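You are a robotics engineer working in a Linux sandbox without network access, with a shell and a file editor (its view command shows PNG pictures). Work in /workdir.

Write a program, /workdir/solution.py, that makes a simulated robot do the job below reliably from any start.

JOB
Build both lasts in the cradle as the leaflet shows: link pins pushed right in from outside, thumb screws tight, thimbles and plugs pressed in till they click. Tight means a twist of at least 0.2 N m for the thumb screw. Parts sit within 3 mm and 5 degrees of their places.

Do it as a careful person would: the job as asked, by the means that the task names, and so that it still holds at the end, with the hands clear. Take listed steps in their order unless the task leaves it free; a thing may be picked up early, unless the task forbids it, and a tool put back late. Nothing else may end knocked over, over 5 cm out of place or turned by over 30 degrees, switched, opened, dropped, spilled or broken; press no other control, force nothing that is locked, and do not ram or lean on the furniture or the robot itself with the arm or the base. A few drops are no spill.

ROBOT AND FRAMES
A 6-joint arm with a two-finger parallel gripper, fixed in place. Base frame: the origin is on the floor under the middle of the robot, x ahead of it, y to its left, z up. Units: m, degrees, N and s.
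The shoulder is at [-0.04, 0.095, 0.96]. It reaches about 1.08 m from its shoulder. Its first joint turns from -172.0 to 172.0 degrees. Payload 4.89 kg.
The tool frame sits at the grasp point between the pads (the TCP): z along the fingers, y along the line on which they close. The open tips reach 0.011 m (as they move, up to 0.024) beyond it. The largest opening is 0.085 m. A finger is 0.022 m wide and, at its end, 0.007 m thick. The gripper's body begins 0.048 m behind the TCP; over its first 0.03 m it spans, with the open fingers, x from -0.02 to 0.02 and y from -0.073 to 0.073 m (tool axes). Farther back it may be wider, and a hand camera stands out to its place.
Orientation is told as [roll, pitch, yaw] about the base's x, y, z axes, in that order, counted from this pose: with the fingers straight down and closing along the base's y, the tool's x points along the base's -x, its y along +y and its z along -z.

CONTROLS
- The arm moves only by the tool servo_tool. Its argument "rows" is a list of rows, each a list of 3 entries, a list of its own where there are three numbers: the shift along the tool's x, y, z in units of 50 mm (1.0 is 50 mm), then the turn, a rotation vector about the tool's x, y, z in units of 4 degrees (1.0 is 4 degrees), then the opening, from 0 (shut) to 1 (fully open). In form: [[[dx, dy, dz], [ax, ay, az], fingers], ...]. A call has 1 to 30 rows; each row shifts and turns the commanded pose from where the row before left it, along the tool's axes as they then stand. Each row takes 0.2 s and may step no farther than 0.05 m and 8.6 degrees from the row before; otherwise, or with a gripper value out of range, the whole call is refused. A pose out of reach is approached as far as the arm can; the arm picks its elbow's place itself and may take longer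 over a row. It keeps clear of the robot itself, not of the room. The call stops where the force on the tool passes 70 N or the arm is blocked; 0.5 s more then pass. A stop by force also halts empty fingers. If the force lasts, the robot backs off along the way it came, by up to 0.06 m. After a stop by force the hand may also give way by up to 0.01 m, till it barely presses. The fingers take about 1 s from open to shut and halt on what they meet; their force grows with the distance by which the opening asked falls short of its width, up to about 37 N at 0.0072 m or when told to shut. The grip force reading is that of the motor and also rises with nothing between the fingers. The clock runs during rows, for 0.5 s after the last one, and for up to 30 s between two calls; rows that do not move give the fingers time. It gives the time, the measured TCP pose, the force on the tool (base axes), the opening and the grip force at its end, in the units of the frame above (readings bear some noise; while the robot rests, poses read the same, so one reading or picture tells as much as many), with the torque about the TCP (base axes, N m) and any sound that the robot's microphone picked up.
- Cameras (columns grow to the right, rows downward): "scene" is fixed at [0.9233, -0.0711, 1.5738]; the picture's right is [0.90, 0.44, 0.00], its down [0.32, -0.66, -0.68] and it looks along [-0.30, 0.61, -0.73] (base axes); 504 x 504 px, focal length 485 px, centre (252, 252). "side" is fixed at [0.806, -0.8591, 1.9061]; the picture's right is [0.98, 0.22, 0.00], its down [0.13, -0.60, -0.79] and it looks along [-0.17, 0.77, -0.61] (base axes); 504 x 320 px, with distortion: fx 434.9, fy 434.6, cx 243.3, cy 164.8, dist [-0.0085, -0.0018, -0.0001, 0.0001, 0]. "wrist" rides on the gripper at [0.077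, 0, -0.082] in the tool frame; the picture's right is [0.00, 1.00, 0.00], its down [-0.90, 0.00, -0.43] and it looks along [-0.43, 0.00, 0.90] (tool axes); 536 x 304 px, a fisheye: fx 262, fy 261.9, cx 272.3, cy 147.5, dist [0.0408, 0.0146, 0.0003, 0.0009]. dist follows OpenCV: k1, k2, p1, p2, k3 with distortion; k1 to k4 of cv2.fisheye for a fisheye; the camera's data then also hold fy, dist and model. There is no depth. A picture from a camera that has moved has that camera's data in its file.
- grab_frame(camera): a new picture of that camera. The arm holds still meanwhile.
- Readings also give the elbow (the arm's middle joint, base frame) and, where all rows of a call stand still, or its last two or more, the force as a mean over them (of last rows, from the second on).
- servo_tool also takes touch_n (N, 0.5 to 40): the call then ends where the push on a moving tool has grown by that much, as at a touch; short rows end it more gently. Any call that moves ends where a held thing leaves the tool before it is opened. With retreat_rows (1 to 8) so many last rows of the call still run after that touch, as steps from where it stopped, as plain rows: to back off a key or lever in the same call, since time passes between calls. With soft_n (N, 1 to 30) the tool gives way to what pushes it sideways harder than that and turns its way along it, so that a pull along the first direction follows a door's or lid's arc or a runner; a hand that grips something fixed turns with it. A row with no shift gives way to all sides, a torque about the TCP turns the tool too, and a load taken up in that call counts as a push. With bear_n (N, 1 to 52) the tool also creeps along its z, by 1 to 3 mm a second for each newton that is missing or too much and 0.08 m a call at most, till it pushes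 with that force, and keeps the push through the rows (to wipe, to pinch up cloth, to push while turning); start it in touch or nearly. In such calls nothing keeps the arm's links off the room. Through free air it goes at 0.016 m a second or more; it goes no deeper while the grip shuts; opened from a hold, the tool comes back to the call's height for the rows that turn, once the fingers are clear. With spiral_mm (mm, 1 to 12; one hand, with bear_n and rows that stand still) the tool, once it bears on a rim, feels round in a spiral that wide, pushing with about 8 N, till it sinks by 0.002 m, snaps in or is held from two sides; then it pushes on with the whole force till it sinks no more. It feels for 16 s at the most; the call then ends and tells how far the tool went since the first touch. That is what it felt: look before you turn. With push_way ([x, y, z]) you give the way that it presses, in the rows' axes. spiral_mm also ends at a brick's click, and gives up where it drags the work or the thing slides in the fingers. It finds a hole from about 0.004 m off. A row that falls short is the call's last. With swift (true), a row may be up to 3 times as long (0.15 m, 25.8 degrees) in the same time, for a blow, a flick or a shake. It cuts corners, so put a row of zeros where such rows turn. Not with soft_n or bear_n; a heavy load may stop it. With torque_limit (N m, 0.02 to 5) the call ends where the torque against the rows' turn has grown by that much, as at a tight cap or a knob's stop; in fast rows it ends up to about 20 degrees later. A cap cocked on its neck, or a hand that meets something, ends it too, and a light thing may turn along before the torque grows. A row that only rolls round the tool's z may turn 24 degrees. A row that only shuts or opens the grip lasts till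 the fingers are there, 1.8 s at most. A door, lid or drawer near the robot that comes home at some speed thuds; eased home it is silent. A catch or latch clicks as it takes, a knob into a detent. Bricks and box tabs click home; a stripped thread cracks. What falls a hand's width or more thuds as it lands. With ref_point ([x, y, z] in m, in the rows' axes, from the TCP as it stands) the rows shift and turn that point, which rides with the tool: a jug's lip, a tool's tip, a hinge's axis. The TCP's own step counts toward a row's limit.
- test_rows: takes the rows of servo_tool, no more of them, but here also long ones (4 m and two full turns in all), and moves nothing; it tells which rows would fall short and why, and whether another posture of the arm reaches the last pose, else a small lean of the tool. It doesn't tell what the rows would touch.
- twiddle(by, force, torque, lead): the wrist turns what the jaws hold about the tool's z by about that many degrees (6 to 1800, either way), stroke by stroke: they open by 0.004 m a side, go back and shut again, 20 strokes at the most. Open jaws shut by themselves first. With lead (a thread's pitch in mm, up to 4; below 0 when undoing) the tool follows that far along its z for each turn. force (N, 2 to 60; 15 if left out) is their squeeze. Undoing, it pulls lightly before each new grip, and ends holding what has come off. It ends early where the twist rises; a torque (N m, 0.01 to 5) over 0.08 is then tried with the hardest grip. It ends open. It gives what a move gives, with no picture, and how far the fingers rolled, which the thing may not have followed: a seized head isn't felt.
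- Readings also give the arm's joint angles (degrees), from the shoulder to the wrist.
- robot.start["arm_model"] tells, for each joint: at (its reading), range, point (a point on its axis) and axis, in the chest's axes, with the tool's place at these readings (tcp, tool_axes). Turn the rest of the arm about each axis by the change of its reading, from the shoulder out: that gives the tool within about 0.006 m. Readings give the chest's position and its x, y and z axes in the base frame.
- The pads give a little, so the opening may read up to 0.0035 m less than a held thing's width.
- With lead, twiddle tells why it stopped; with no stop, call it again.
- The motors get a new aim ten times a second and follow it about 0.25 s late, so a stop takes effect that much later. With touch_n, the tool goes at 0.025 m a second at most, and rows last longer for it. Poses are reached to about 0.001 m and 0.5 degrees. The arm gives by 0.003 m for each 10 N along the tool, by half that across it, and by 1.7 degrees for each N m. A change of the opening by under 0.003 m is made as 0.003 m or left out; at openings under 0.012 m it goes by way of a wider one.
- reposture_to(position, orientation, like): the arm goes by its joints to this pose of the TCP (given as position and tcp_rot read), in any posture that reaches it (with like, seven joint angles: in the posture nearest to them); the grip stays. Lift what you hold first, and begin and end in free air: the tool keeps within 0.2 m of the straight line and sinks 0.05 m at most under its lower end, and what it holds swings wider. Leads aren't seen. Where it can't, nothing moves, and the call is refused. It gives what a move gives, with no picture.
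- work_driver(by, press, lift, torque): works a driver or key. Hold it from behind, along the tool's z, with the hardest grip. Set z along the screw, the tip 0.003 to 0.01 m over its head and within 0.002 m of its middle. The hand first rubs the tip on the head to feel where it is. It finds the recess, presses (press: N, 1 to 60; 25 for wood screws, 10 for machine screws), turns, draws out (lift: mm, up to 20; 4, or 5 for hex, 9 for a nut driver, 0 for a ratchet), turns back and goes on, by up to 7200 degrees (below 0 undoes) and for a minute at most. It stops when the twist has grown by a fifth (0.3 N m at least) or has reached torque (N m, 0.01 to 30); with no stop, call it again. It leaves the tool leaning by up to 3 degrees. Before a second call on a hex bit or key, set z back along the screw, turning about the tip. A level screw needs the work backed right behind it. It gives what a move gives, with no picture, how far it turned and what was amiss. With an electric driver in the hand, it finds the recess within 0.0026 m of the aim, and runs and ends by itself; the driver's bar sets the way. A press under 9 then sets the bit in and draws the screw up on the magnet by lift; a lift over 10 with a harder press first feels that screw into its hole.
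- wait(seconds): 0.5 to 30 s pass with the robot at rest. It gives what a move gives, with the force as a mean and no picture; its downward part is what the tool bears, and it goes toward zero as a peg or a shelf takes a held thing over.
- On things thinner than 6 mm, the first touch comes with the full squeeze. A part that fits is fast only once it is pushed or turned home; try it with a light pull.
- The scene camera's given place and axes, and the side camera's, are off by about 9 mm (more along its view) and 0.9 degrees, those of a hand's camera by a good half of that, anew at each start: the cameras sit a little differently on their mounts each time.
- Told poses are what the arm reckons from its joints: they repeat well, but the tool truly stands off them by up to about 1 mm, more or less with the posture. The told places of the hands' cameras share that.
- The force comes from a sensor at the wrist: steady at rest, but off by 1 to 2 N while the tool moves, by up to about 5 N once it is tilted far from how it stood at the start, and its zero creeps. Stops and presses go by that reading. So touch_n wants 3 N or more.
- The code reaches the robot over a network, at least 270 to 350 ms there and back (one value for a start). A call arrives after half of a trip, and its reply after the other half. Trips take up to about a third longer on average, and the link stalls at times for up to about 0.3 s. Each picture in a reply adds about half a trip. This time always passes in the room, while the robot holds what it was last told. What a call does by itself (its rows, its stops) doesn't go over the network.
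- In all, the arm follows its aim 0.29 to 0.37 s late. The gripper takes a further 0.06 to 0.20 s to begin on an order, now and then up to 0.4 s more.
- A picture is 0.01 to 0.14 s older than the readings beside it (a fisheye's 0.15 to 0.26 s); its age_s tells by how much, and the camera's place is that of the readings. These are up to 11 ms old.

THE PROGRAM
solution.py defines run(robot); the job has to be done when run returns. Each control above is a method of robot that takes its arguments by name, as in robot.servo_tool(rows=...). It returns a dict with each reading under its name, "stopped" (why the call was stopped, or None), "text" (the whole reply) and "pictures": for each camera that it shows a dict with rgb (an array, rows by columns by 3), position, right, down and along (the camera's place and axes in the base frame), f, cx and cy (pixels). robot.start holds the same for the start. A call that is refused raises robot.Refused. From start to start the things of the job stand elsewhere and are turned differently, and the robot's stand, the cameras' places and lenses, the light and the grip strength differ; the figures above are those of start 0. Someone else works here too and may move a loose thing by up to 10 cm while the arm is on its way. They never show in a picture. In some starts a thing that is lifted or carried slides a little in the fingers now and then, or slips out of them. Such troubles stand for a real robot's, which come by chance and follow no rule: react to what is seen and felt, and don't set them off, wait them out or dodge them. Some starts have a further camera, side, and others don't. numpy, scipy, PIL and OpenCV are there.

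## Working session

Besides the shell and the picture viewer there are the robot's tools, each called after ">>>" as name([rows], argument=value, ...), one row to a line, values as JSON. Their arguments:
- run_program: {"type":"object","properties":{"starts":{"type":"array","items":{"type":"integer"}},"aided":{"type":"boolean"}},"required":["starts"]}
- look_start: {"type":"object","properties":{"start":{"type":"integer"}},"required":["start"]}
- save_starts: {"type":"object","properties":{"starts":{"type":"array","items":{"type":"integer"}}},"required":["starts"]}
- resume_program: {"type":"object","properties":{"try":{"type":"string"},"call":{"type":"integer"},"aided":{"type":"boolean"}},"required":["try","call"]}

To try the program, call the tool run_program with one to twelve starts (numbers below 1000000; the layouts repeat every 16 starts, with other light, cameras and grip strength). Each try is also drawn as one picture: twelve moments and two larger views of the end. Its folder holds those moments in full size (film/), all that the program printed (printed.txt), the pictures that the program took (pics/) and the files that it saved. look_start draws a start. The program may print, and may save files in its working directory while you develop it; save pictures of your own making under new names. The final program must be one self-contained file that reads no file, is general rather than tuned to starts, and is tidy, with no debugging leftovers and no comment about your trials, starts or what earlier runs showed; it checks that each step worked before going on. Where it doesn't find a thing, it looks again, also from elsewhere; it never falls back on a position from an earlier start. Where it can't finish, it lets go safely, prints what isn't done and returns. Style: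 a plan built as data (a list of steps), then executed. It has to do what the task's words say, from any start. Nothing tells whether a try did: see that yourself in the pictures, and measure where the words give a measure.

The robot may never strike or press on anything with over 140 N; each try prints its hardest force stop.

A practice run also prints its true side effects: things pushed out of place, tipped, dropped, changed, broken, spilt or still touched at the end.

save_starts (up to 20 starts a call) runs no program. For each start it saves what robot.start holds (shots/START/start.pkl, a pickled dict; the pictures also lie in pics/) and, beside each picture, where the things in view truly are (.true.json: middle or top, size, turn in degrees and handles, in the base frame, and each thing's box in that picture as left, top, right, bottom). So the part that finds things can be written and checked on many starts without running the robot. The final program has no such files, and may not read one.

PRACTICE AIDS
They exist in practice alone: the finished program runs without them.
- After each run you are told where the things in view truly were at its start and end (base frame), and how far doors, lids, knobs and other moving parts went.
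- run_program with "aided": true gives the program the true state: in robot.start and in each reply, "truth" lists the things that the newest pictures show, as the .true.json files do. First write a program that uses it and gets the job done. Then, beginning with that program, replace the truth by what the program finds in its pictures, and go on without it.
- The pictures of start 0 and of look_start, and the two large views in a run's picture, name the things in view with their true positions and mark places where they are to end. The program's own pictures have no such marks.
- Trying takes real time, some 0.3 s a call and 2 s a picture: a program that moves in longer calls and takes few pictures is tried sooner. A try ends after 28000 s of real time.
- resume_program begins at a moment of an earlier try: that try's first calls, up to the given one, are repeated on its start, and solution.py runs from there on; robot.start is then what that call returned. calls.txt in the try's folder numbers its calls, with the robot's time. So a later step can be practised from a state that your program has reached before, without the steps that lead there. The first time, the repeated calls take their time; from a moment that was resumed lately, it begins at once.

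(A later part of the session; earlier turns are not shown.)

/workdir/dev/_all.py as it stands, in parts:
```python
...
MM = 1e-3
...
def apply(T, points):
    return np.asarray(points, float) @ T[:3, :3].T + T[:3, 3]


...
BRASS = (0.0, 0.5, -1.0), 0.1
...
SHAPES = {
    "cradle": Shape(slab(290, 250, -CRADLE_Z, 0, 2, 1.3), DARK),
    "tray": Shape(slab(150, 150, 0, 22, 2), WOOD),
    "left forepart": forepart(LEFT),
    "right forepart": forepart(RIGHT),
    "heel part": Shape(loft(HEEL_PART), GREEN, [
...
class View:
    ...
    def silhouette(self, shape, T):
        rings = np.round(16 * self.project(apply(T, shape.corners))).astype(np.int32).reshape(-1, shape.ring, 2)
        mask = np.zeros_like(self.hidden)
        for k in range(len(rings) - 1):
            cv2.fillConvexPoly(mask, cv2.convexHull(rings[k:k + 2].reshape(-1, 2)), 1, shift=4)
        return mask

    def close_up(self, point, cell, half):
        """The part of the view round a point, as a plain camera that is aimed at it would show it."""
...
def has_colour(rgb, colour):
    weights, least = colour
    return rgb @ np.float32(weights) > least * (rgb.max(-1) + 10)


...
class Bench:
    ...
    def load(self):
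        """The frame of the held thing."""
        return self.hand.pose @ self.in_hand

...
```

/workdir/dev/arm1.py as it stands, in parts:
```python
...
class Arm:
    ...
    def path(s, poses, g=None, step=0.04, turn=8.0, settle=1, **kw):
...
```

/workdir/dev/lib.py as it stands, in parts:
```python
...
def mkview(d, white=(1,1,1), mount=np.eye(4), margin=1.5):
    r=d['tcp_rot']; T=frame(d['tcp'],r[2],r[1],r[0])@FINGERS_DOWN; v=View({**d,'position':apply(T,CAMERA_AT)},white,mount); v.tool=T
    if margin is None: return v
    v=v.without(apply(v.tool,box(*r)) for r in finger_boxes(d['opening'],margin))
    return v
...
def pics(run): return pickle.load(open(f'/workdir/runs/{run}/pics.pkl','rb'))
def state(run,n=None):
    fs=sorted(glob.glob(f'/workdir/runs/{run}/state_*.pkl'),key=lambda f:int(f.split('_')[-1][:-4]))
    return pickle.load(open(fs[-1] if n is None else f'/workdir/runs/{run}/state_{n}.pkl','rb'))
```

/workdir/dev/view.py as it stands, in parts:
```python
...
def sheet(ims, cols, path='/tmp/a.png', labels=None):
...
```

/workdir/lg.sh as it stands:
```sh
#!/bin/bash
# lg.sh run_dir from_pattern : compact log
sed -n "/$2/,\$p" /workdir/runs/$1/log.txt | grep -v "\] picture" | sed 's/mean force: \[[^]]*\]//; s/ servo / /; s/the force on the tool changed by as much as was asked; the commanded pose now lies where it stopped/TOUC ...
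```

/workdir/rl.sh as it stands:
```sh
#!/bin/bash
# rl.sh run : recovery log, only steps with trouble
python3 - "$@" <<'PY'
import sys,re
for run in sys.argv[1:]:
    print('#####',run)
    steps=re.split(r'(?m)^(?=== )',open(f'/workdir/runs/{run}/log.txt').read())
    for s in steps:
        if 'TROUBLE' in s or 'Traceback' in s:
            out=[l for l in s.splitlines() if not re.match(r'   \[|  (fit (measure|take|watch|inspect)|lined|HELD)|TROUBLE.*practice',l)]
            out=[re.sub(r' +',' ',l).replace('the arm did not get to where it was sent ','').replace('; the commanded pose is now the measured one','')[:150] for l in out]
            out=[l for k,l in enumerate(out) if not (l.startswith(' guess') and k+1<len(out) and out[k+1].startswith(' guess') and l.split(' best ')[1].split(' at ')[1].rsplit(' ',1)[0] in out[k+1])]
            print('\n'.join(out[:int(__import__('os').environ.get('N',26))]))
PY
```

```bash
cd /workdir; ./lg.sh 023_start7 "STEP 2 " 220 | head -42; ./rl.sh 023_start9 023_start12; cat dev/sh.py dev/view.py
```

```text
== STEP 2 [24] set in the left forepart
 [25] 64s 20 p=[437.1,751.0,856.7] r=[0.1,0.0,37.8] F=[0.2,0.1,0.0] o=85.1 g=0.1 
 fit inspect left forepart v=[-0. -0.2 0. 0. 0. 0. ] s=0.99 n=283 e=0.26 at [ -8.1 205.3 -7.1] err [-0.4 -0.3 0.2] -0.1 tilt 0
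 TAKE left forepart at [66,195,20] w=82 cost=-100 lean=0 err [-0.4 -0.3 0.2] -0.1 tilt 0
 [27] 70s 24 {'touch_n': 6} p=[437.3,750.7,756.7] r=[0.1,0.0,37.8] F=[-0.4,0.2,0.4] o=85.1 g=0.1 
 [28] 73s 1 p=[437.6,750.6,757.2] r=[0.1,-0.1,37.8] F=[-1.2,-0.5,6.4] o=81.9 g=32.5 
 HELD left forepart [29] truth-belief in tool [-0.2 2. -0.8] tilt 0
 fit take left forepart v=[-0.1 0.8 0. 0. 0. 0.2] s=0.89 n=167 e=0.50 at [ -8.2 205.9 -7. ] err [-0.4 -0.9 -0.8] 0.1 tilt 0
 fit take left forepart v=[-0. 0.1 0.4 0.2 -0.1 0. ] s=0.90 n=166 e=0.36 at [ -8.1 206.1 -7. ] err [-0.4 -0.9 -0.3] 0.1 tilt 0
 [30] 77s 16 p=[522.2,640.4,795.3] r=[0.1,-0.2,44.4] F=[-0.2,-0.1,-3.1] o=81.9 g=32.2 
 HELD left forepart [31] truth-belief in tool [-0.1 0.6 -0.7] tilt 0
 fit watch_load left forepart v=[ 0. 0.1 -0. -0.3 0.1 0.2] s=0.91 n=170 e=0.33 at [-27. 60.4 -0.2] err [-0.1 -0.5 -0.2] -0.2 tilt 0
 [32] 79s 3 p=[521.2,639.5,789.0] r=[0.1,-0.2,44.9] F=[0.1,0.6,-3.1] o=81.9 g=31.9 
 lined [-0.4 0.1 -0.2 -0. -0.1 0.1]
 [33] 82s 20 {'touch_n': 5} p=[521.5,639.9,780.0] r=[0.2,-0.3,44.9] F=[-0.6,0.7,1.1] o=79.4 g=32.8 row 9: TOUCH2
 [34] 100s 3 {'bear_n': 7,'spiral_mm': 4,'push_way': [0.01,-0.0,1.0]} p=[524.1,642.0,780.0] r=[0.1,0.0,43.4] F=[-10.1,3.8,7.1] o=79.4 g=32.7 / the tool went since the first touch: [0.0024,0.0019,0.0001]
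 [35] 102s 6 p=[524.2,641.6,782.5] r=[0.7,0.3,43.7] F=[-4.6,4.4,-4.8] o=79.4 g=32.6 
 [36] 104s 4 p=[524.2,641.5,782.6] r=[0.7,0.3,43.6] F=[-4.4,3.8,-4.8] o=79.4 g=32.3 
 [37] 105s 3 p=[523.4,639.5,790.2] r=[-0.3,-0.5,44.3] F=[-2.3,1.7,-3.6] o=79.4 g=32.3 
 [38] 107s 4 p=[523.4,639.5,790.3] r=[-0.3,-0.5,44.3] F=[-2.4,1.8,-3.5] o=79.4 g=32.0 
 [39] 108s 3 p=[522.7,639.0,791.7] r=[-0.4,-0.6,44.1] F=[0.1,0.4,-3.7] o=79.4 g=32.5 
 [40] 110s 4 p=[522.7,639.1,791.7] r=[-0.4,-0.6,44.1] F=[0.1,0.8,-3.7] o=79.4 g=32.4 
 [41] 112s 3 p=[521.0,639.4,791.6] r=[-0.4,-0.6,44.1] F=[0.4,0.6,-3.4] o=79.4 g=32.4 
 lined [-0.5 -0. 2.4 -0.5 -0.5 -0.7]
 [42] 115s 22 {'touch_n': 5} p=[521.6,639.6,780.3] r=[-0.3,-0.7,44.1] F=[0.4,1.2,-1.9] o=79.4 g=32.8 row 13: TOUCH2
 [43] 133s 3 {'bear_n': 7,'spiral_mm': 6,'push_way': [0.01,0.01,1.0]} p=[524.6,641.9,780.2] r=[-0.2,0.1,44.3] F=[-17.2,5.3,4.4] o=79.4 g=32.3 / the tool went since the first touch: [0.0028,0.0022,0.0001]
 [44] 135s 6 p=[525.9,642.5,784.7] r=[0.2,0.3,44.5] F=[-11.1,7.1,-4.3] o=79.4 g=31.8 
 [45] 137s 4 p=[525.9,642.5,784.8] r=[0.2,0.3,44.5] F=[-11.1,7.7,-4.0] o=79.4 g=32.4 
TROUBLE [45] the left forepart does not go in
 [46] 141s 17 p=[408.0,728.8,794.9] r=[-2.2,-1.2,44.0] F=[-1.0,-0.2,9.9] o=73.3 g=14.4 heard: thud / row 13: the held thing left the tool; the commanded pose is now the measured one
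TROUBLE [46] the arm did not get to where it was sent (row 13: the held thing left the tool; the commanded pose is now the measured one)
 letgo left forepart [0. 0. 0. 0. 0. 0.] at [29,203,58]
 [47] 144s 1 p=[406.2,730.9,805.6] r=[-3.9,-1.4,43.5] F=[-0.2,0.0,0.0] o=85.1 g=0.0 
 [48] 146s 4 p=[406.1,730.9,805.6] r=[-3.9,-1.4,43.5] F=[-0.3,-0.2,-0.1] o=85.1 g=0.0 
 [49] 148s 6 p=[409.4,727.2,881.5] r=[-1.4,-0.9,43.9] F=[0.1,0.3,-0.1] o=85.1 g=0.1 
 [50] 150s 4 p=[409.4,727.3,881.5] r=[-1.4,-1.0,43.9] F=[-0.2,0.2,-0.3] o=85.1 g=0.1 
 [51] 152s 3 p=[409.5,727.4,895.2] r=[-1.4,-1.0,43.9] F=[-0.3,0.3,-0.4] o=85.1 g=0.0 
 SURVEY 51 {'left forepart': 1}
 [52] 155s 12 p=[309.2,743.7,1020.2] r=[0.1,9.7,70.1] F=[-0.5,0.3,0.7] o=85.1 g=0.0 
 [54] 159s 15 p=[285.7,768.5,1021.0] r=[0.1,10.1,20.0] F=[0.1,0.3,0.1] o=85.1 g=0.1 
 [56] 164s 16 p=[465.2,499.7,1020.5] r=[0.1,9.7,45.1] F=[-0.5,0.3,0.6] o=85.1 g=0.0 
 [58] 169s 16 p=[735.1,321.0,1019.6] r=[0.1,9.8,70.2] F=[0.1,0.3,0.3] o=85.1 g=0.1 
##### 023_start9
== STEP 2 [24] set in the left forepart
 TAKE left forepart at [81, 210, 20] w=82 cost=-100 lean=0 err [ 0.3 -0.5 0.7] 0.3 tilt 0
DROP left forepart [30] 14 15 at [47, 58, 66]
 letgo left forepart [0. 0. 0. 0. 0. 0.] at [46, 59, 59]
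 SURVEY 35 {'left forepart': 1}
 guess left forepart near [52, 55, 21] views 6 best 1.39 at [46, 55, 25] 1s
 LYING left forepart s=0.98 n=1211 at [47, 58, 29] z-axis [-0. -0. 1.] err [ 0.3 -0.3 1. ] -0.5 tilt 0
 TAKE left forepart at [47, 58, 29] w=82 cost=-100 lean=0 err [ 0.3 -0.3 1. ] -0.5 tilt 0
 letgo left forepart [ 0.8 -0.7 0.5 0.1 0.1 0.2] at [60, 220, 20]
 TAKE left forepart at [61, 220, 20] w=82 cost=-100 lean=0 err [ 0.3 -0.6 0.7] 0.2 tilt 0
 letgo left forepart [ 0.9 0.2 -0.3 -0. -0.1 0. ] at [46, 59, 28]
== STEP 5 [115] set in the right heel part
 TAKE heel part at [-71, -194, 39] w=54 cost=-100 lean=0 err [0.6 0.2 0.8] 0.1 tilt 0
DROP heel part [122] 30 35 at [-77, -75, 113]
 letgo heel part [0. 0. 0. 0. 0. 0.] at [-77, -70, 113]
 SURVEY 127 {'heel part': 1}
 guess heel part near [-90, -80, 41] views 6 best 1.23 at [-92, -77, 45] 1s
 LYING heel part s=0.88 n=884 at [-89, -79, 43] z-axis [-0.2 -0.98 0.08] err [ 1. 0.2 -0.2] 0.0 tilt 85
 MAKE ROOM heel part
TROUBLE [153] the heel part can't be gripped where it lies
 SURVEY 154 {}
 guess heel part near [-90, -80, 41] views 6 best 1.24 at [-87, -77, 45] 1s
 LYING heel part s=0.87 n=886 at [-89, -79, 43] z-axis [-0.2 -0.98 0.08] err [ 1.1 -0. -0.2] 0.0 tilt 85
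 MAKE ROOM heel part
TROUBLE [180] the heel part can't be gripped where it lies
 SURVEY 181 {}
 guess heel part near [-90, -80, 41] views 6 best 1.25 at [-90, -80, 41] 1s
 LYING heel part s=0.88 n=897 at [-89, -79, 43] z-axis [-0.2 -0.98 0.08] err [ 1.1 0.1 -0. ] 0.1 tilt 85
 MAKE ROOM heel part
TROUBLE [207] the heel part can't be gripped where it lies
 SURVEY 208 {}
 guess heel part near [-90, -80, 41] views 6 best 1.24 at [-90, -80, 41] 1s
 LYING heel part s=0.87 n=889 at [-89, -79, 43] z-axis [-0.2 -0.98 0.08] err [ 1.2 0.1 -0.1] -0.0 tilt 85
 MAKE ROOM heel part
TROUBLE [234] the heel part can't be gripped where it lies
##### 023_start12
== STEP 2 [24] set in the left forepart
 TAKE left forepart at [-190, 70, 20] w=82 cost=-93 lean=0 err [-0.8 -0.3 0.5] -0.4 tilt 0
DROP left forepart [30] 18 19 at [46, 59, 65]
 letgo left forepart [0. 0. 0. 0. 0. 0.] at [46, 59, 59]
 SURVEY 35 {'left forepart': 1}
 guess left forepart near [49, 57, 25] views 6 best 1.34 at [43, 57, 29] 1s
 LYING left forepart s=0.98 n=1226 at [46, 59, 29] z-axis [-0. 0. 1.] err [-0.9 0.2 0.6] 0.1 tilt 0
 TAKE left forepart at [46, 59, 29] w=82 cost=-100 lean=0 err [-0.9 0.2 0.6] 0.1 tilt 0
 letgo left forepart [ 0.2 0.2 -0.2 -0.2 -0.2 -0.1] at [100, 220, 20]
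 TAKE left forepart at [101, 220, 20] w=82 cost=-100 lean=0 err [-0.5 -0.6 0.5] -0.2 tilt 0
TROUBLE [70] (stopped in row 8: the held thing left the tool)
 letgo left forepart [0. 0. 0. 0. 0. 0.] at [118, 134, 63]
 SURVEY 73 {'left forepart': 1}
 TAKE left forepart at [109, 207, 20] w=82 cost=-100 lean=0 err [-0.8 -0.1 0.5] -0.2 tilt 0
TROUBLE [89] (stopped in row 6: the held thing left the tool)
 letgo left forepart [0. 0. 0. 0. 0. 0.] at [109, 189, 54]
 SURVEY 92 {'left forepart': 1}
 TAKE left forepart at [101, 204, 20] w=82 cost=-93 lean=0 err [-0.2 -0.1 0.5] 0.4 tilt 0
 letgo left forepart [-0. -0. -0. 0. -0.1 0.1] at [46, 59, 28]
== STEP 9 [236] push in the right front pin
 TAKE link pin at [-136, -415, 26] w=13.5 cost=-100 lean=0 err [ 0.4 1. -0.2] 90.1 tilt 90
DROP link pin [241] 23 24 at [-10, -128, 48]
 letgo link pin [0. 0. 0. 0. 0. 0.] at [-9, -129, 35]
 SURVEY 246 {'link pin': 1}
 guess link pin near [-9, -93, 27] views 6 best 0.22 at [-8, -105, 7] 1s
 LYING link pin s=0.34 n=89 at [-9, -100, 30] z-axis [-0.02 0.04 1. ] err [20.9 2.1 28.3] 88.7 tilt 100
 guess link pin near [-10, -125, 3] views 6 best 0.37 at [-9, -124, 3] 1s
 LYING link pin s=0.71 n=228 at [-9, -123, 3] z-axis [ 0.09 -0.21 0.97] err [-0.5 0.4 0.7] 87.7 tilt 100
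 TAKE link pin at [-9, -123, 3] w=13.5 cost=-88 lean=5 err [-0.5 0.5 0.6] 87.7 tilt 100
 letgo link pin [-0.1 -0. -2.3 -0.1 0.2 -0.1] at [-136, -415, 26]
 TAKE link pin at [-136, -415, 26] w=13.5 cost=-100 lean=0 err [-0.7 0.4 -0.2] 90.1 tilt 90
 letgo link pin [-1.3 0.2 0.6 -0.4 0.1 -0.1] at [-10, -70, 35]
== STEP 13 [367] set on the right cone block
 TAKE cone block at [69, -328, 14] w=41 cost=-100 lean=0 err [ 0.1 0.9 -0.5] -0.8 tilt 0
DROP cone block [373] 12 24 at [60, -224, 34]
 letgo cone block [0. 0. 0. 0. 0. 0.] at [55, -210, 35]
 SURVEY 378 {'cone block': 1}
 TAKE cone block at [48, -212, 14] w=41 cost=-100 lean=0 err [-1. 0.8 -0.5] -0.2 tilt 0
 letgo cone block [ 0.9 1.3 0.1 0. 0.4 -0.5] at [-14, -59, 73]
== STEP 17 [496] press in the right plug
 TAKE plug at [-47, -449, 15] w=16 cost=-100 lean=0 err [-210.1 -474.6 -25. ] 99.1 tilt 0
DROP plug [501] 26 30 at [78, -98, 69]
 letgo plug [0. 0. 0. 0. 0. 0.] at [78, -78, 71]
 SURVEY 506 {'plug': 1}
 guess plug near [76, -57, 33] views 6 best 0.30 at [77, -55, 49] 1s
 LYING plug s=0.02 n=3 at [74, -55, 44] z-axis [0. 0. 1.] err [ -3.5 -110.7 4.4] 89.3 tilt 0
 guess plug near [16, -178, -1] views 6 best 1.10 at [16, -179, 0] 1s
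 LYING plug s=0.85 n=204 at [16, -179, -1] z-axis [-0.07 1. 0.04] err [ 33.1 -107.7 -217.9] 134.2 tilt 0
 TAKE plug at [16, -179, -1] w=16 cost=4 lean=2 err [ 32.9 -107.7 -217.9] 137.9 tilt 0
 letgo plug [ 4.3 -0.6 0.2 -0.2 -0.1 -0.1] at [20, -200, 4]
 guess plug near [20, -200, 0] views 6 best 1.09 at [20, -200, 0] 1s
 LYING plug s=0.87 n=206 at [20, -200, -1] z-axis [ 0.7 0.72 -0.06] err [ 48.6 -253.8 -58.3] -76.0 tilt 0
 TAKE plug at [20, -200, -1] w=16 cost=8 lean=4 err [ 44.5 -254.6 -58.3] -90.2 tilt 0
 letgo plug [ 5. 0.2 0.3 0. -0.1 -0. ] at [20, -200, 4]
 guess plug near [21, -200, 0] views 6 best 1.09 at [21, -200, 0] 1s
 LYING plug s=0.92 n=218 at [21, -200, 0] z-axis [0.7 0.71 0.01] err [ 43.8 -254.5 -57.8] 25.2 tilt 0
 TAKE plug at [21, -200, 0] w=16 cost=12 lean=30 err [ 40. -255.1 -57.8] 89.3 tilt 0
 letgo plug [-0.2 -1.1 -0.3 -0.1 -0.1 0. ] at [20, -200, 3]
 guess plug near [19, -202, 9] views 6 best 1.08 at [19, -202, 9] 1s
 LYING plug s=0.98 n=181 at [20, -201, 3] z-axis [ 0. -0.03 1. ] err [ -51.1 -258.9 -31.3] 87.5 tilt 0
 TAKE plug at [20, -201, 3] w=16 cost=-100 lean=1 err [ -51.1 -258.9 -31.3] 87.5 tilt 0
 letgo plug [-0.5 -0.2 1.3 0. 0. -0.1] at [77, -57, 40]
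== STEP 19 [634] press in the right thimble
 TAKE thimble at [-55, -405, 16] w=21 cost=-100 lean=0 err [ -45.7 -462.2 -67. ] 100.0 tilt 0
DROP thimble [639] 24 27 at [-89, -74, 132]
 letgo thimble [0. 0. 0. 0. 0. 0.] at [-90, -59, 132]
 SURVEY 644 {'thimble': 1}
 guess thimble near [-90, -79, 89] views 6 best 0.07 at [-89, -87, 107] 1s
 LYING thimble s=0.33 n=36 at [-86, -59, 82] z-axis [-0.02 0.08 1. ] err [ 3.5 -117.1 -9.1] 90.3 tilt 0
 guess thimble near [-84, -103, 20] views 6 best 0.22 at [-83, -103, 19] 1s
 guess thimble near [-33, -116, 1] views 6 best 0.17 at [-34, -116, 0] 1s
 guess thimble near [-83, -103, 18] views 6 best 0.23 at [-82, -102, 19] 1s
 guess thimble near [-88, -78, 74] views 6 best 0.08 at [-79, -87, 56] 1s
 LYING thimble s=0.34 n=37 at [-86, -59, 82] z-axis [0.05 0.08 1. ] err [ 3.5 -117. -3.4] 90.2 tilt 0
 guess thimble near [-82, -102, 18] views 6 best 0.23 at [-82, -102, 18] 1s
 guess thimble near [-39, -115, 0] views 6 best 0.17 at [-43, -115, 0] 1s
 guess thimble near [-33, -116, 1] views 6 best 0.16 at [-34, -116, 0] 1s
 guess thimble near [-88, -78, 74] views 6 best 0.08 at [-81, -86, 55] 1s
 LYING thimble s=0.28 n=34 at [-87, -58, 83] z-axis [-0.01 0.1 0.99] err [ 5. -115.8 -9.1] 89.1 tilt 0
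 guess thimble near [-84, -103, 20] views 6 best 0.23 at [-83, -103, 19] 1s
 guess thimble near [-83, -103, 18] views 6 best 0.23 at [-82, -102, 19] 1s
 guess thimble near [-42, -115, 0] views 6 best 0.18 at [-45, -116, -1] 1s
TROUBLE [827] not found: thimble
 SURVEY 828 {'thimble': 1}
 guess thimble near [-92, -79, 88] views 6 best 0.07 at [-89, -82, 69] 1s
 LYING thimble s=0.30 n=35 at [-86, -59, 83] z-axis [-0.02 0.07 1. ] err [ 6. -117.2 -7.4] 89.1 tilt 0
 guess thimble near [-82, -103, 18] views 6 best 0.23 at [-83, -103, 19] 1s
 guess thimble near [-35, -115, 0] views 6 best 0.17 at [-42, -116, 0] 1s
exec(open('/workdir/dev/lib.py').read())
import sys
# sh.py run idx... [-z k] [-b x0 y0 x1 y1] [-c cols]
a=sys.argv[1:]; k=1; box_=None; cols=3
if '-z' in a: i=a.index('-z'); k=float(a[i+1]); del a[i:i+2]
if '-c' in a: i=a.index('-c'); cols=int(a[i+1]); del a[i:i+2]
if '-b' in a: i=a.index('-b'); box_=list(map(int,a[i+1:i+5])); del a[i:i+5]
P=pics(a[0]); byn={d['n']:d for d in P}
D=[P[int(x)] if int(x)<0 else byn[int(x)] for x in a[1:]]
sheet([zoom(d['rgb'],k,box_) for d in D],cols,labels=[d['n'] for d in D])
import numpy as np, cv2
from PIL import Image
def sheet(ims, cols, path='/tmp/a.png', labels=None):
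    h=max(i.shape[0] for i in ims); w=max(i.shape[1] for i in ims)
    rows=(len(ims)+cols-1)//cols
    W=np.zeros((h*rows,w*cols,3),np.uint8)
    for k,i in enumerate(ims):
        if i.ndim==2: i=np.dstack([i]*3)
        i=np.ascontiguousarray(np.clip(i,0,255).astype(np.uint8))
        if labels is not None: cv2.putText(i,str(labels[k]),(3,14),0,0.5,(255,0,255),1)
        W[(k//cols)*h:(k//cols)*h+i.shape[0],(k%cols)*w:(k%cols)*w+i.shape[1]]=i
    Image.fromarray(W).save(path)
def zoom(im,s,box=None):
    if box is not None: im=im[box[1]:box[3],box[0]:box[2]]
    return cv2.resize(im,None,fx=s,fy=s,interpolation=cv2.INTER_CUBIC)
```

```bash
cd /workdir/dev; cat > cu.py <<'EOF'
exec(open('/workdir/dev/lib.py').read())
import sys
# cu.py run first x y z [size] : close-ups of the six views after call 'first'
def views_after(run,first,count=6,who='look_from'):
    s=state(run); return [mkview(d,s['white'],s['mount']) for d in pics(run) if d['n']>=first][:count], s
if __name__=='__main__':
    ims=[]
    for spec in sys.argv[1:]:
        run,first,x,y,z,*size=spec.split(','); V,s=views_after(run,int(first)); p=apply(s['cradle'],np.array([x,y,z],float)*MM)
        ims+=[v.close_up(p,float(size[0] if size else 100)*MM/240,120).rgb for v in V]
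    sheet(ims,6)
EOF
sed -i 's/for r in finger_boxes(d\[.opening.\],margin))/for r in finger_boxes(d["opening"])+(-1.5,1.5))/' lib.py
grep -n "picture" ../runs/023_start7/log.txt | awk -F'[][]' '$2>553 && $2<590 {printf "%s ", $2}'; echo; grep -n "picture" ../runs/023_start12/log.txt | awk -F'[][]' '$2>644 && $2<700 {printf "%s ", $2}'; grep "picture" ../runs/023_start9/log.txt | awk -F'[][]' '$2>127 && $2<160 {printf "%s ", $2}'
python cu.py 023_start7,565,-68,-184,4 023_start12,668,-83,-103,19 023_start9,139,-89,-79,43,200
```

```text
555 557 559 561 563 565 567 569 571 573 575 578 580 582 584 586 588 
646 648 650 652 654 656 658 660 662 664 666 669 671 673 675 677 679 682 684 686 688 690 692 695 697 699 129 131 133 135 137 139 141 143 145 147 149 151 153 156 158 
```

View /tmp/a.png

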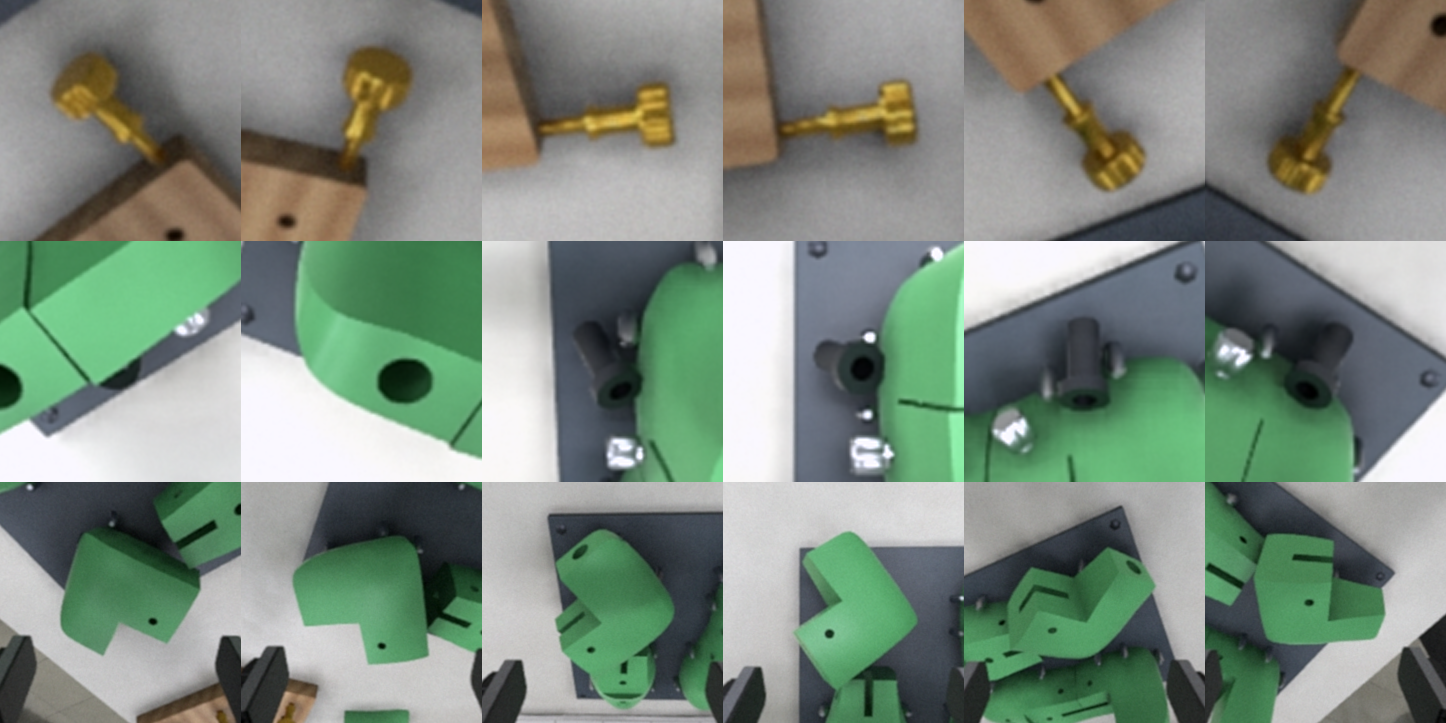

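```bash
cd /workdir/dev; cat > t46.py <<'EOF'
exec(open('cu.py').read().split("if __name__")[0])
import os
for run in sorted(os.path.basename(f) for f in glob.glob('../runs/018_*')+glob.glob('../runs/023_*')):
    fs=sorted(glob.glob(f'/workdir/runs/{run}/state_*.pkl'),key=lambda f:int(f.split('_')[-1][:-4]))
    s=pickle.load(open(fs[2],'rb')); P=[d for d in pics(run) if d.get('who')=='inspect' and d['opening']<0.03][:3]
    out=[]
    for kind in ('thumb screw','plug','tray','thimble'):
        px=[]
        for d in P:
            v=mkview(d,s['white'],s['mount'])
            for t in s['things']:
                if t['kind']==kind:
                    m=cv2.erode(v.silhouette(SHAPES[kind],t['T']),np.ones((5,5)))>0; px.append(v.rgb[m&(v.hidden==0)])
        px=np.vstack(px)
        if len(px): out.append(f"{kind[-5:]} R{np.median(px[:,0]):.0f} g/r {np.percentile(px[:,1]/(px[:,0]+1),[10,50,90]).round(2)} b/r {np.percentile(px[:,2]/(px[:,0]+1),[10,50,90]).round(2)}")
    print(run[4:],s['white'].round(2),' | '.join(out[:3]))
V,s=views_after('023_start7',565); p=apply(s['cradle'],np.array([-68,-184,4])*MM)
C=[v.close_up(p,100*MM/240,120).rgb for v in V]
print(C[2][115,100:210:10].round())
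sheet(C+[255*has_colour(c,BRASS) for c in C],6)
EOF
python t46.py
```

```text
start0 [1.08 1.02 0.9 ] screw R136 g/r [0.59 0.76 0.8 ] b/r [0.07 0.25 0.3 ] | plug R208 g/r [0.76 0.84 0.9 ] b/r [0.09 0.22 0.27] | tray R146 g/r [0.76 0.8  0.87] b/r [0.55 0.61 0.75]Traceback (most recent call last):
  File "/workdir/dev/t46.py", line 14, in <module>
    px=np.vstack(px)
    return _nx.concatenate(arrs, 0, dtype=dtype, casting=casting)
           ~~~~~~~~~~~~~~~^^^^^^^^^^^^^^^^^^^^^^^^^^^^^^^^^^^^^^^
ValueError: need at least one array to concatenate
```

View /tmp/a.png

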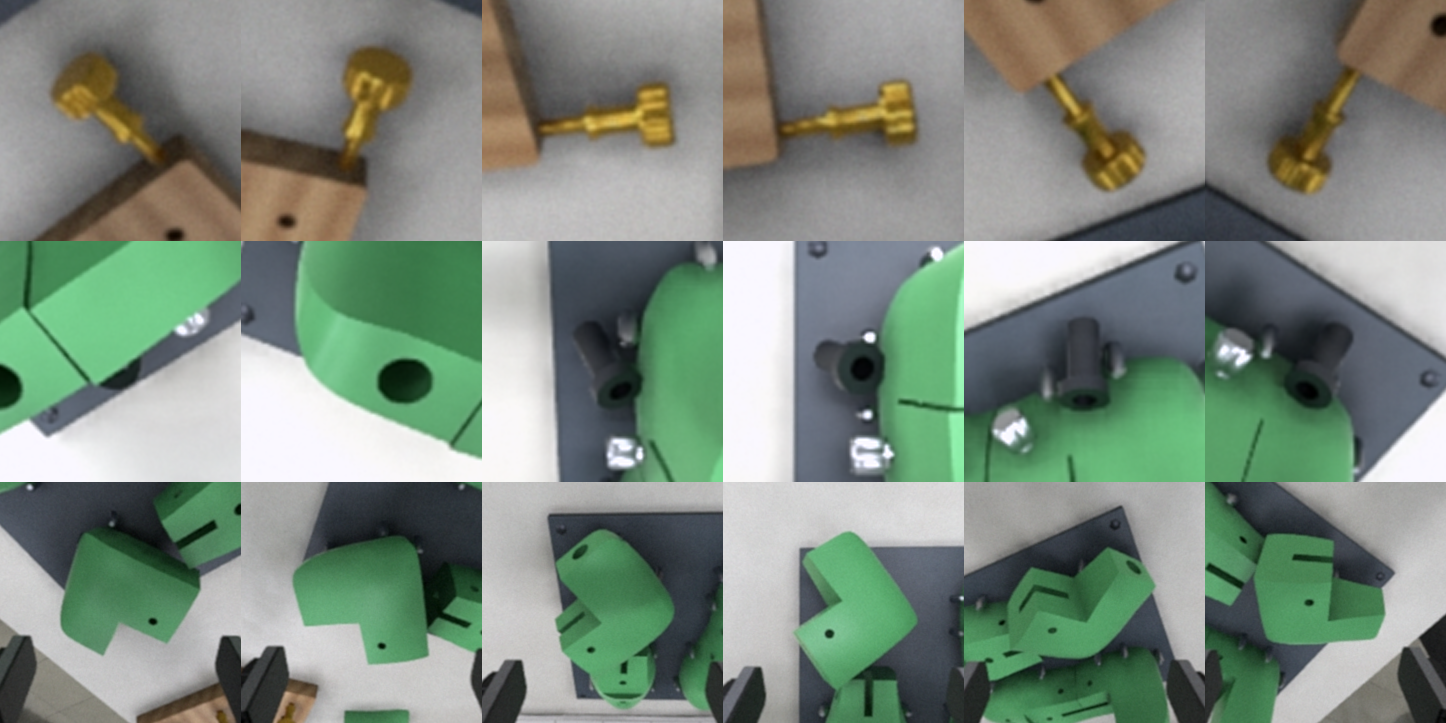

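```bash
cd /workdir/dev; sed -i 's/px=np.vstack(px)/px=np.vstack(px+[np.zeros((0,3))])/' t46.py; python t46.py
```

```text
start0 [1.08 1.02 0.9 ] screw R136 g/r [0.59 0.76 0.8 ] b/r [0.07 0.25 0.3 ] | plug R208 g/r [0.76 0.84 0.9 ] b/r [0.09 0.22 0.27] | tray R146 g/r [0.76 0.8  0.87] b/r [0.55 0.61 0.75]
start10 [1.   1.02 0.98] 
start12 [1.02 1.03 0.95] screw R163 g/r [0.62 0.78 0.79] b/r [0.11 0.28 0.31] | plug R249 g/r [0.78 0.85 0.99] b/r [0.14 0.25 0.31] | tray R172 g/r [0.77 0.8  0.88] b/r [0.56 0.61 0.75]
start13 [1.04 1.02 0.94] screw R101 g/r [0.59 0.71 0.79] b/r [0.06 0.22 0.3 ] | plug R172 g/r [0.76 0.83 0.84] b/r [0.08 0.2  0.25] | tray R112 g/r [0.75 0.79 0.85] b/r [0.54 0.6  0.74]
start2 [1.09 1.02 0.89] screw R81 g/r [0.56 0.7  0.77] b/r [0.03 0.18 0.26] | plug R131 g/r [0.75 0.82 0.83] b/r [0.05 0.17 0.24] | tray R89 g/r [0.73 0.77 0.83] b/r [0.49 0.56 0.69]
start3 [1.05 1.02 0.93] screw R116 g/r [0.59 0.76 0.79] b/r [0.05 0.25 0.29] | plug R185 g/r [0.77 0.83 0.85] b/r [0.09 0.21 0.27] | tray R118 g/r [0.75 0.79 0.86] b/r [0.53 0.6  0.73]
start4 [1.02 1.01 0.97] screw R114 g/r [0.6  0.75 0.79] b/r [0.07 0.24 0.29] | plug R188 g/r [0.78 0.83 0.85] b/r [0.11 0.22 0.28] | tray R124 g/r [0.76 0.8  0.86] b/r [0.54 0.6  0.74]
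start5 [1.07 1.03 0.91] screw R78 g/r [0.57 0.72 0.77] b/r [0.04 0.19 0.26] | plug R133 g/r [0.75 0.82 0.83] b/r [0.08 0.19 0.25] | tray R86 g/r [0.74 0.78 0.84] b/r [0.5  0.57 0.7 ]
start6 [1.02 1.01 0.96] 
start7 [1.01 1.01 0.98] screw R110 g/r [0.6  0.76 0.79] b/r [0.09 0.26 0.32] | plug R181 g/r [0.78 0.83 0.84] b/r [0.14 0.22 0.29] | tray R126 g/r [0.76 0.79 0.86] b/r [0.55 0.6  0.75]
start8 [1.04 1.04 0.92] screw R114 g/r [0.6  0.76 0.78] b/r [0.08 0.25 0.28] | plug R173 g/r [0.78 0.83 0.84] b/r [0.12 0.21 0.27] | tray R118 g/r [0.76 0.79 0.87] b/r [0.54 0.6  0.78]
start9 [1.01 1.03 0.96] screw R120 g/r [0.61 0.77 0.79] b/r [0.09 0.26 0.3 ] | plug R195 g/r [0.77 0.83 0.84] b/r [0.1  0.21 0.28] | tray R132 g/r [0.76 0.79 0.86] b/r [0.55 0.6  0.75]
start12 [1.02 1.03 0.96] screw R163 g/r [0.62 0.77 0.79] b/r [0.12 0.28 0.31] | plug R250 g/r [0.78 0.86 0.99] b/r [0.13 0.25 0.32] | tray R176 g/r [0.77 0.8  0.88] b/r [0.56 0.61 0.76]
start2 [1.09 1.02 0.9 ] screw R81 g/r [0.56 0.7  0.77] b/r [0.02 0.17 0.26] | plug R134 g/r [0.75 0.83 0.84] b/r [0.06 0.17 0.25] | tray R89 g/r [0.73 0.77 0.83] b/r [0.49 0.56 0.68]
start7 [1.01 1.01 0.98] screw R107 g/r [0.61 0.75 0.79] b/r [0.1  0.26 0.31] | plug R171 g/r [0.78 0.83 0.84] b/r [0.14 0.22 0.3 ] | tray R124 g/r [0.76 0.79 0.85] b/r [0.55 0.6  0.75]
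start9 [1.01 1.03 0.96] 
[[ 98.  82.  43.]
 [128. 101.  33.]
 [133. 106.  39.]
 [167. 137.  56.]
 [193. 159.  66.]
 [210. 182.  80.]
 [173. 143.  55.]
 [126.  97.  28.]
 [116.  89.  23.]
 [116. 109.  87.]
 [140. 140. 139.]]
```

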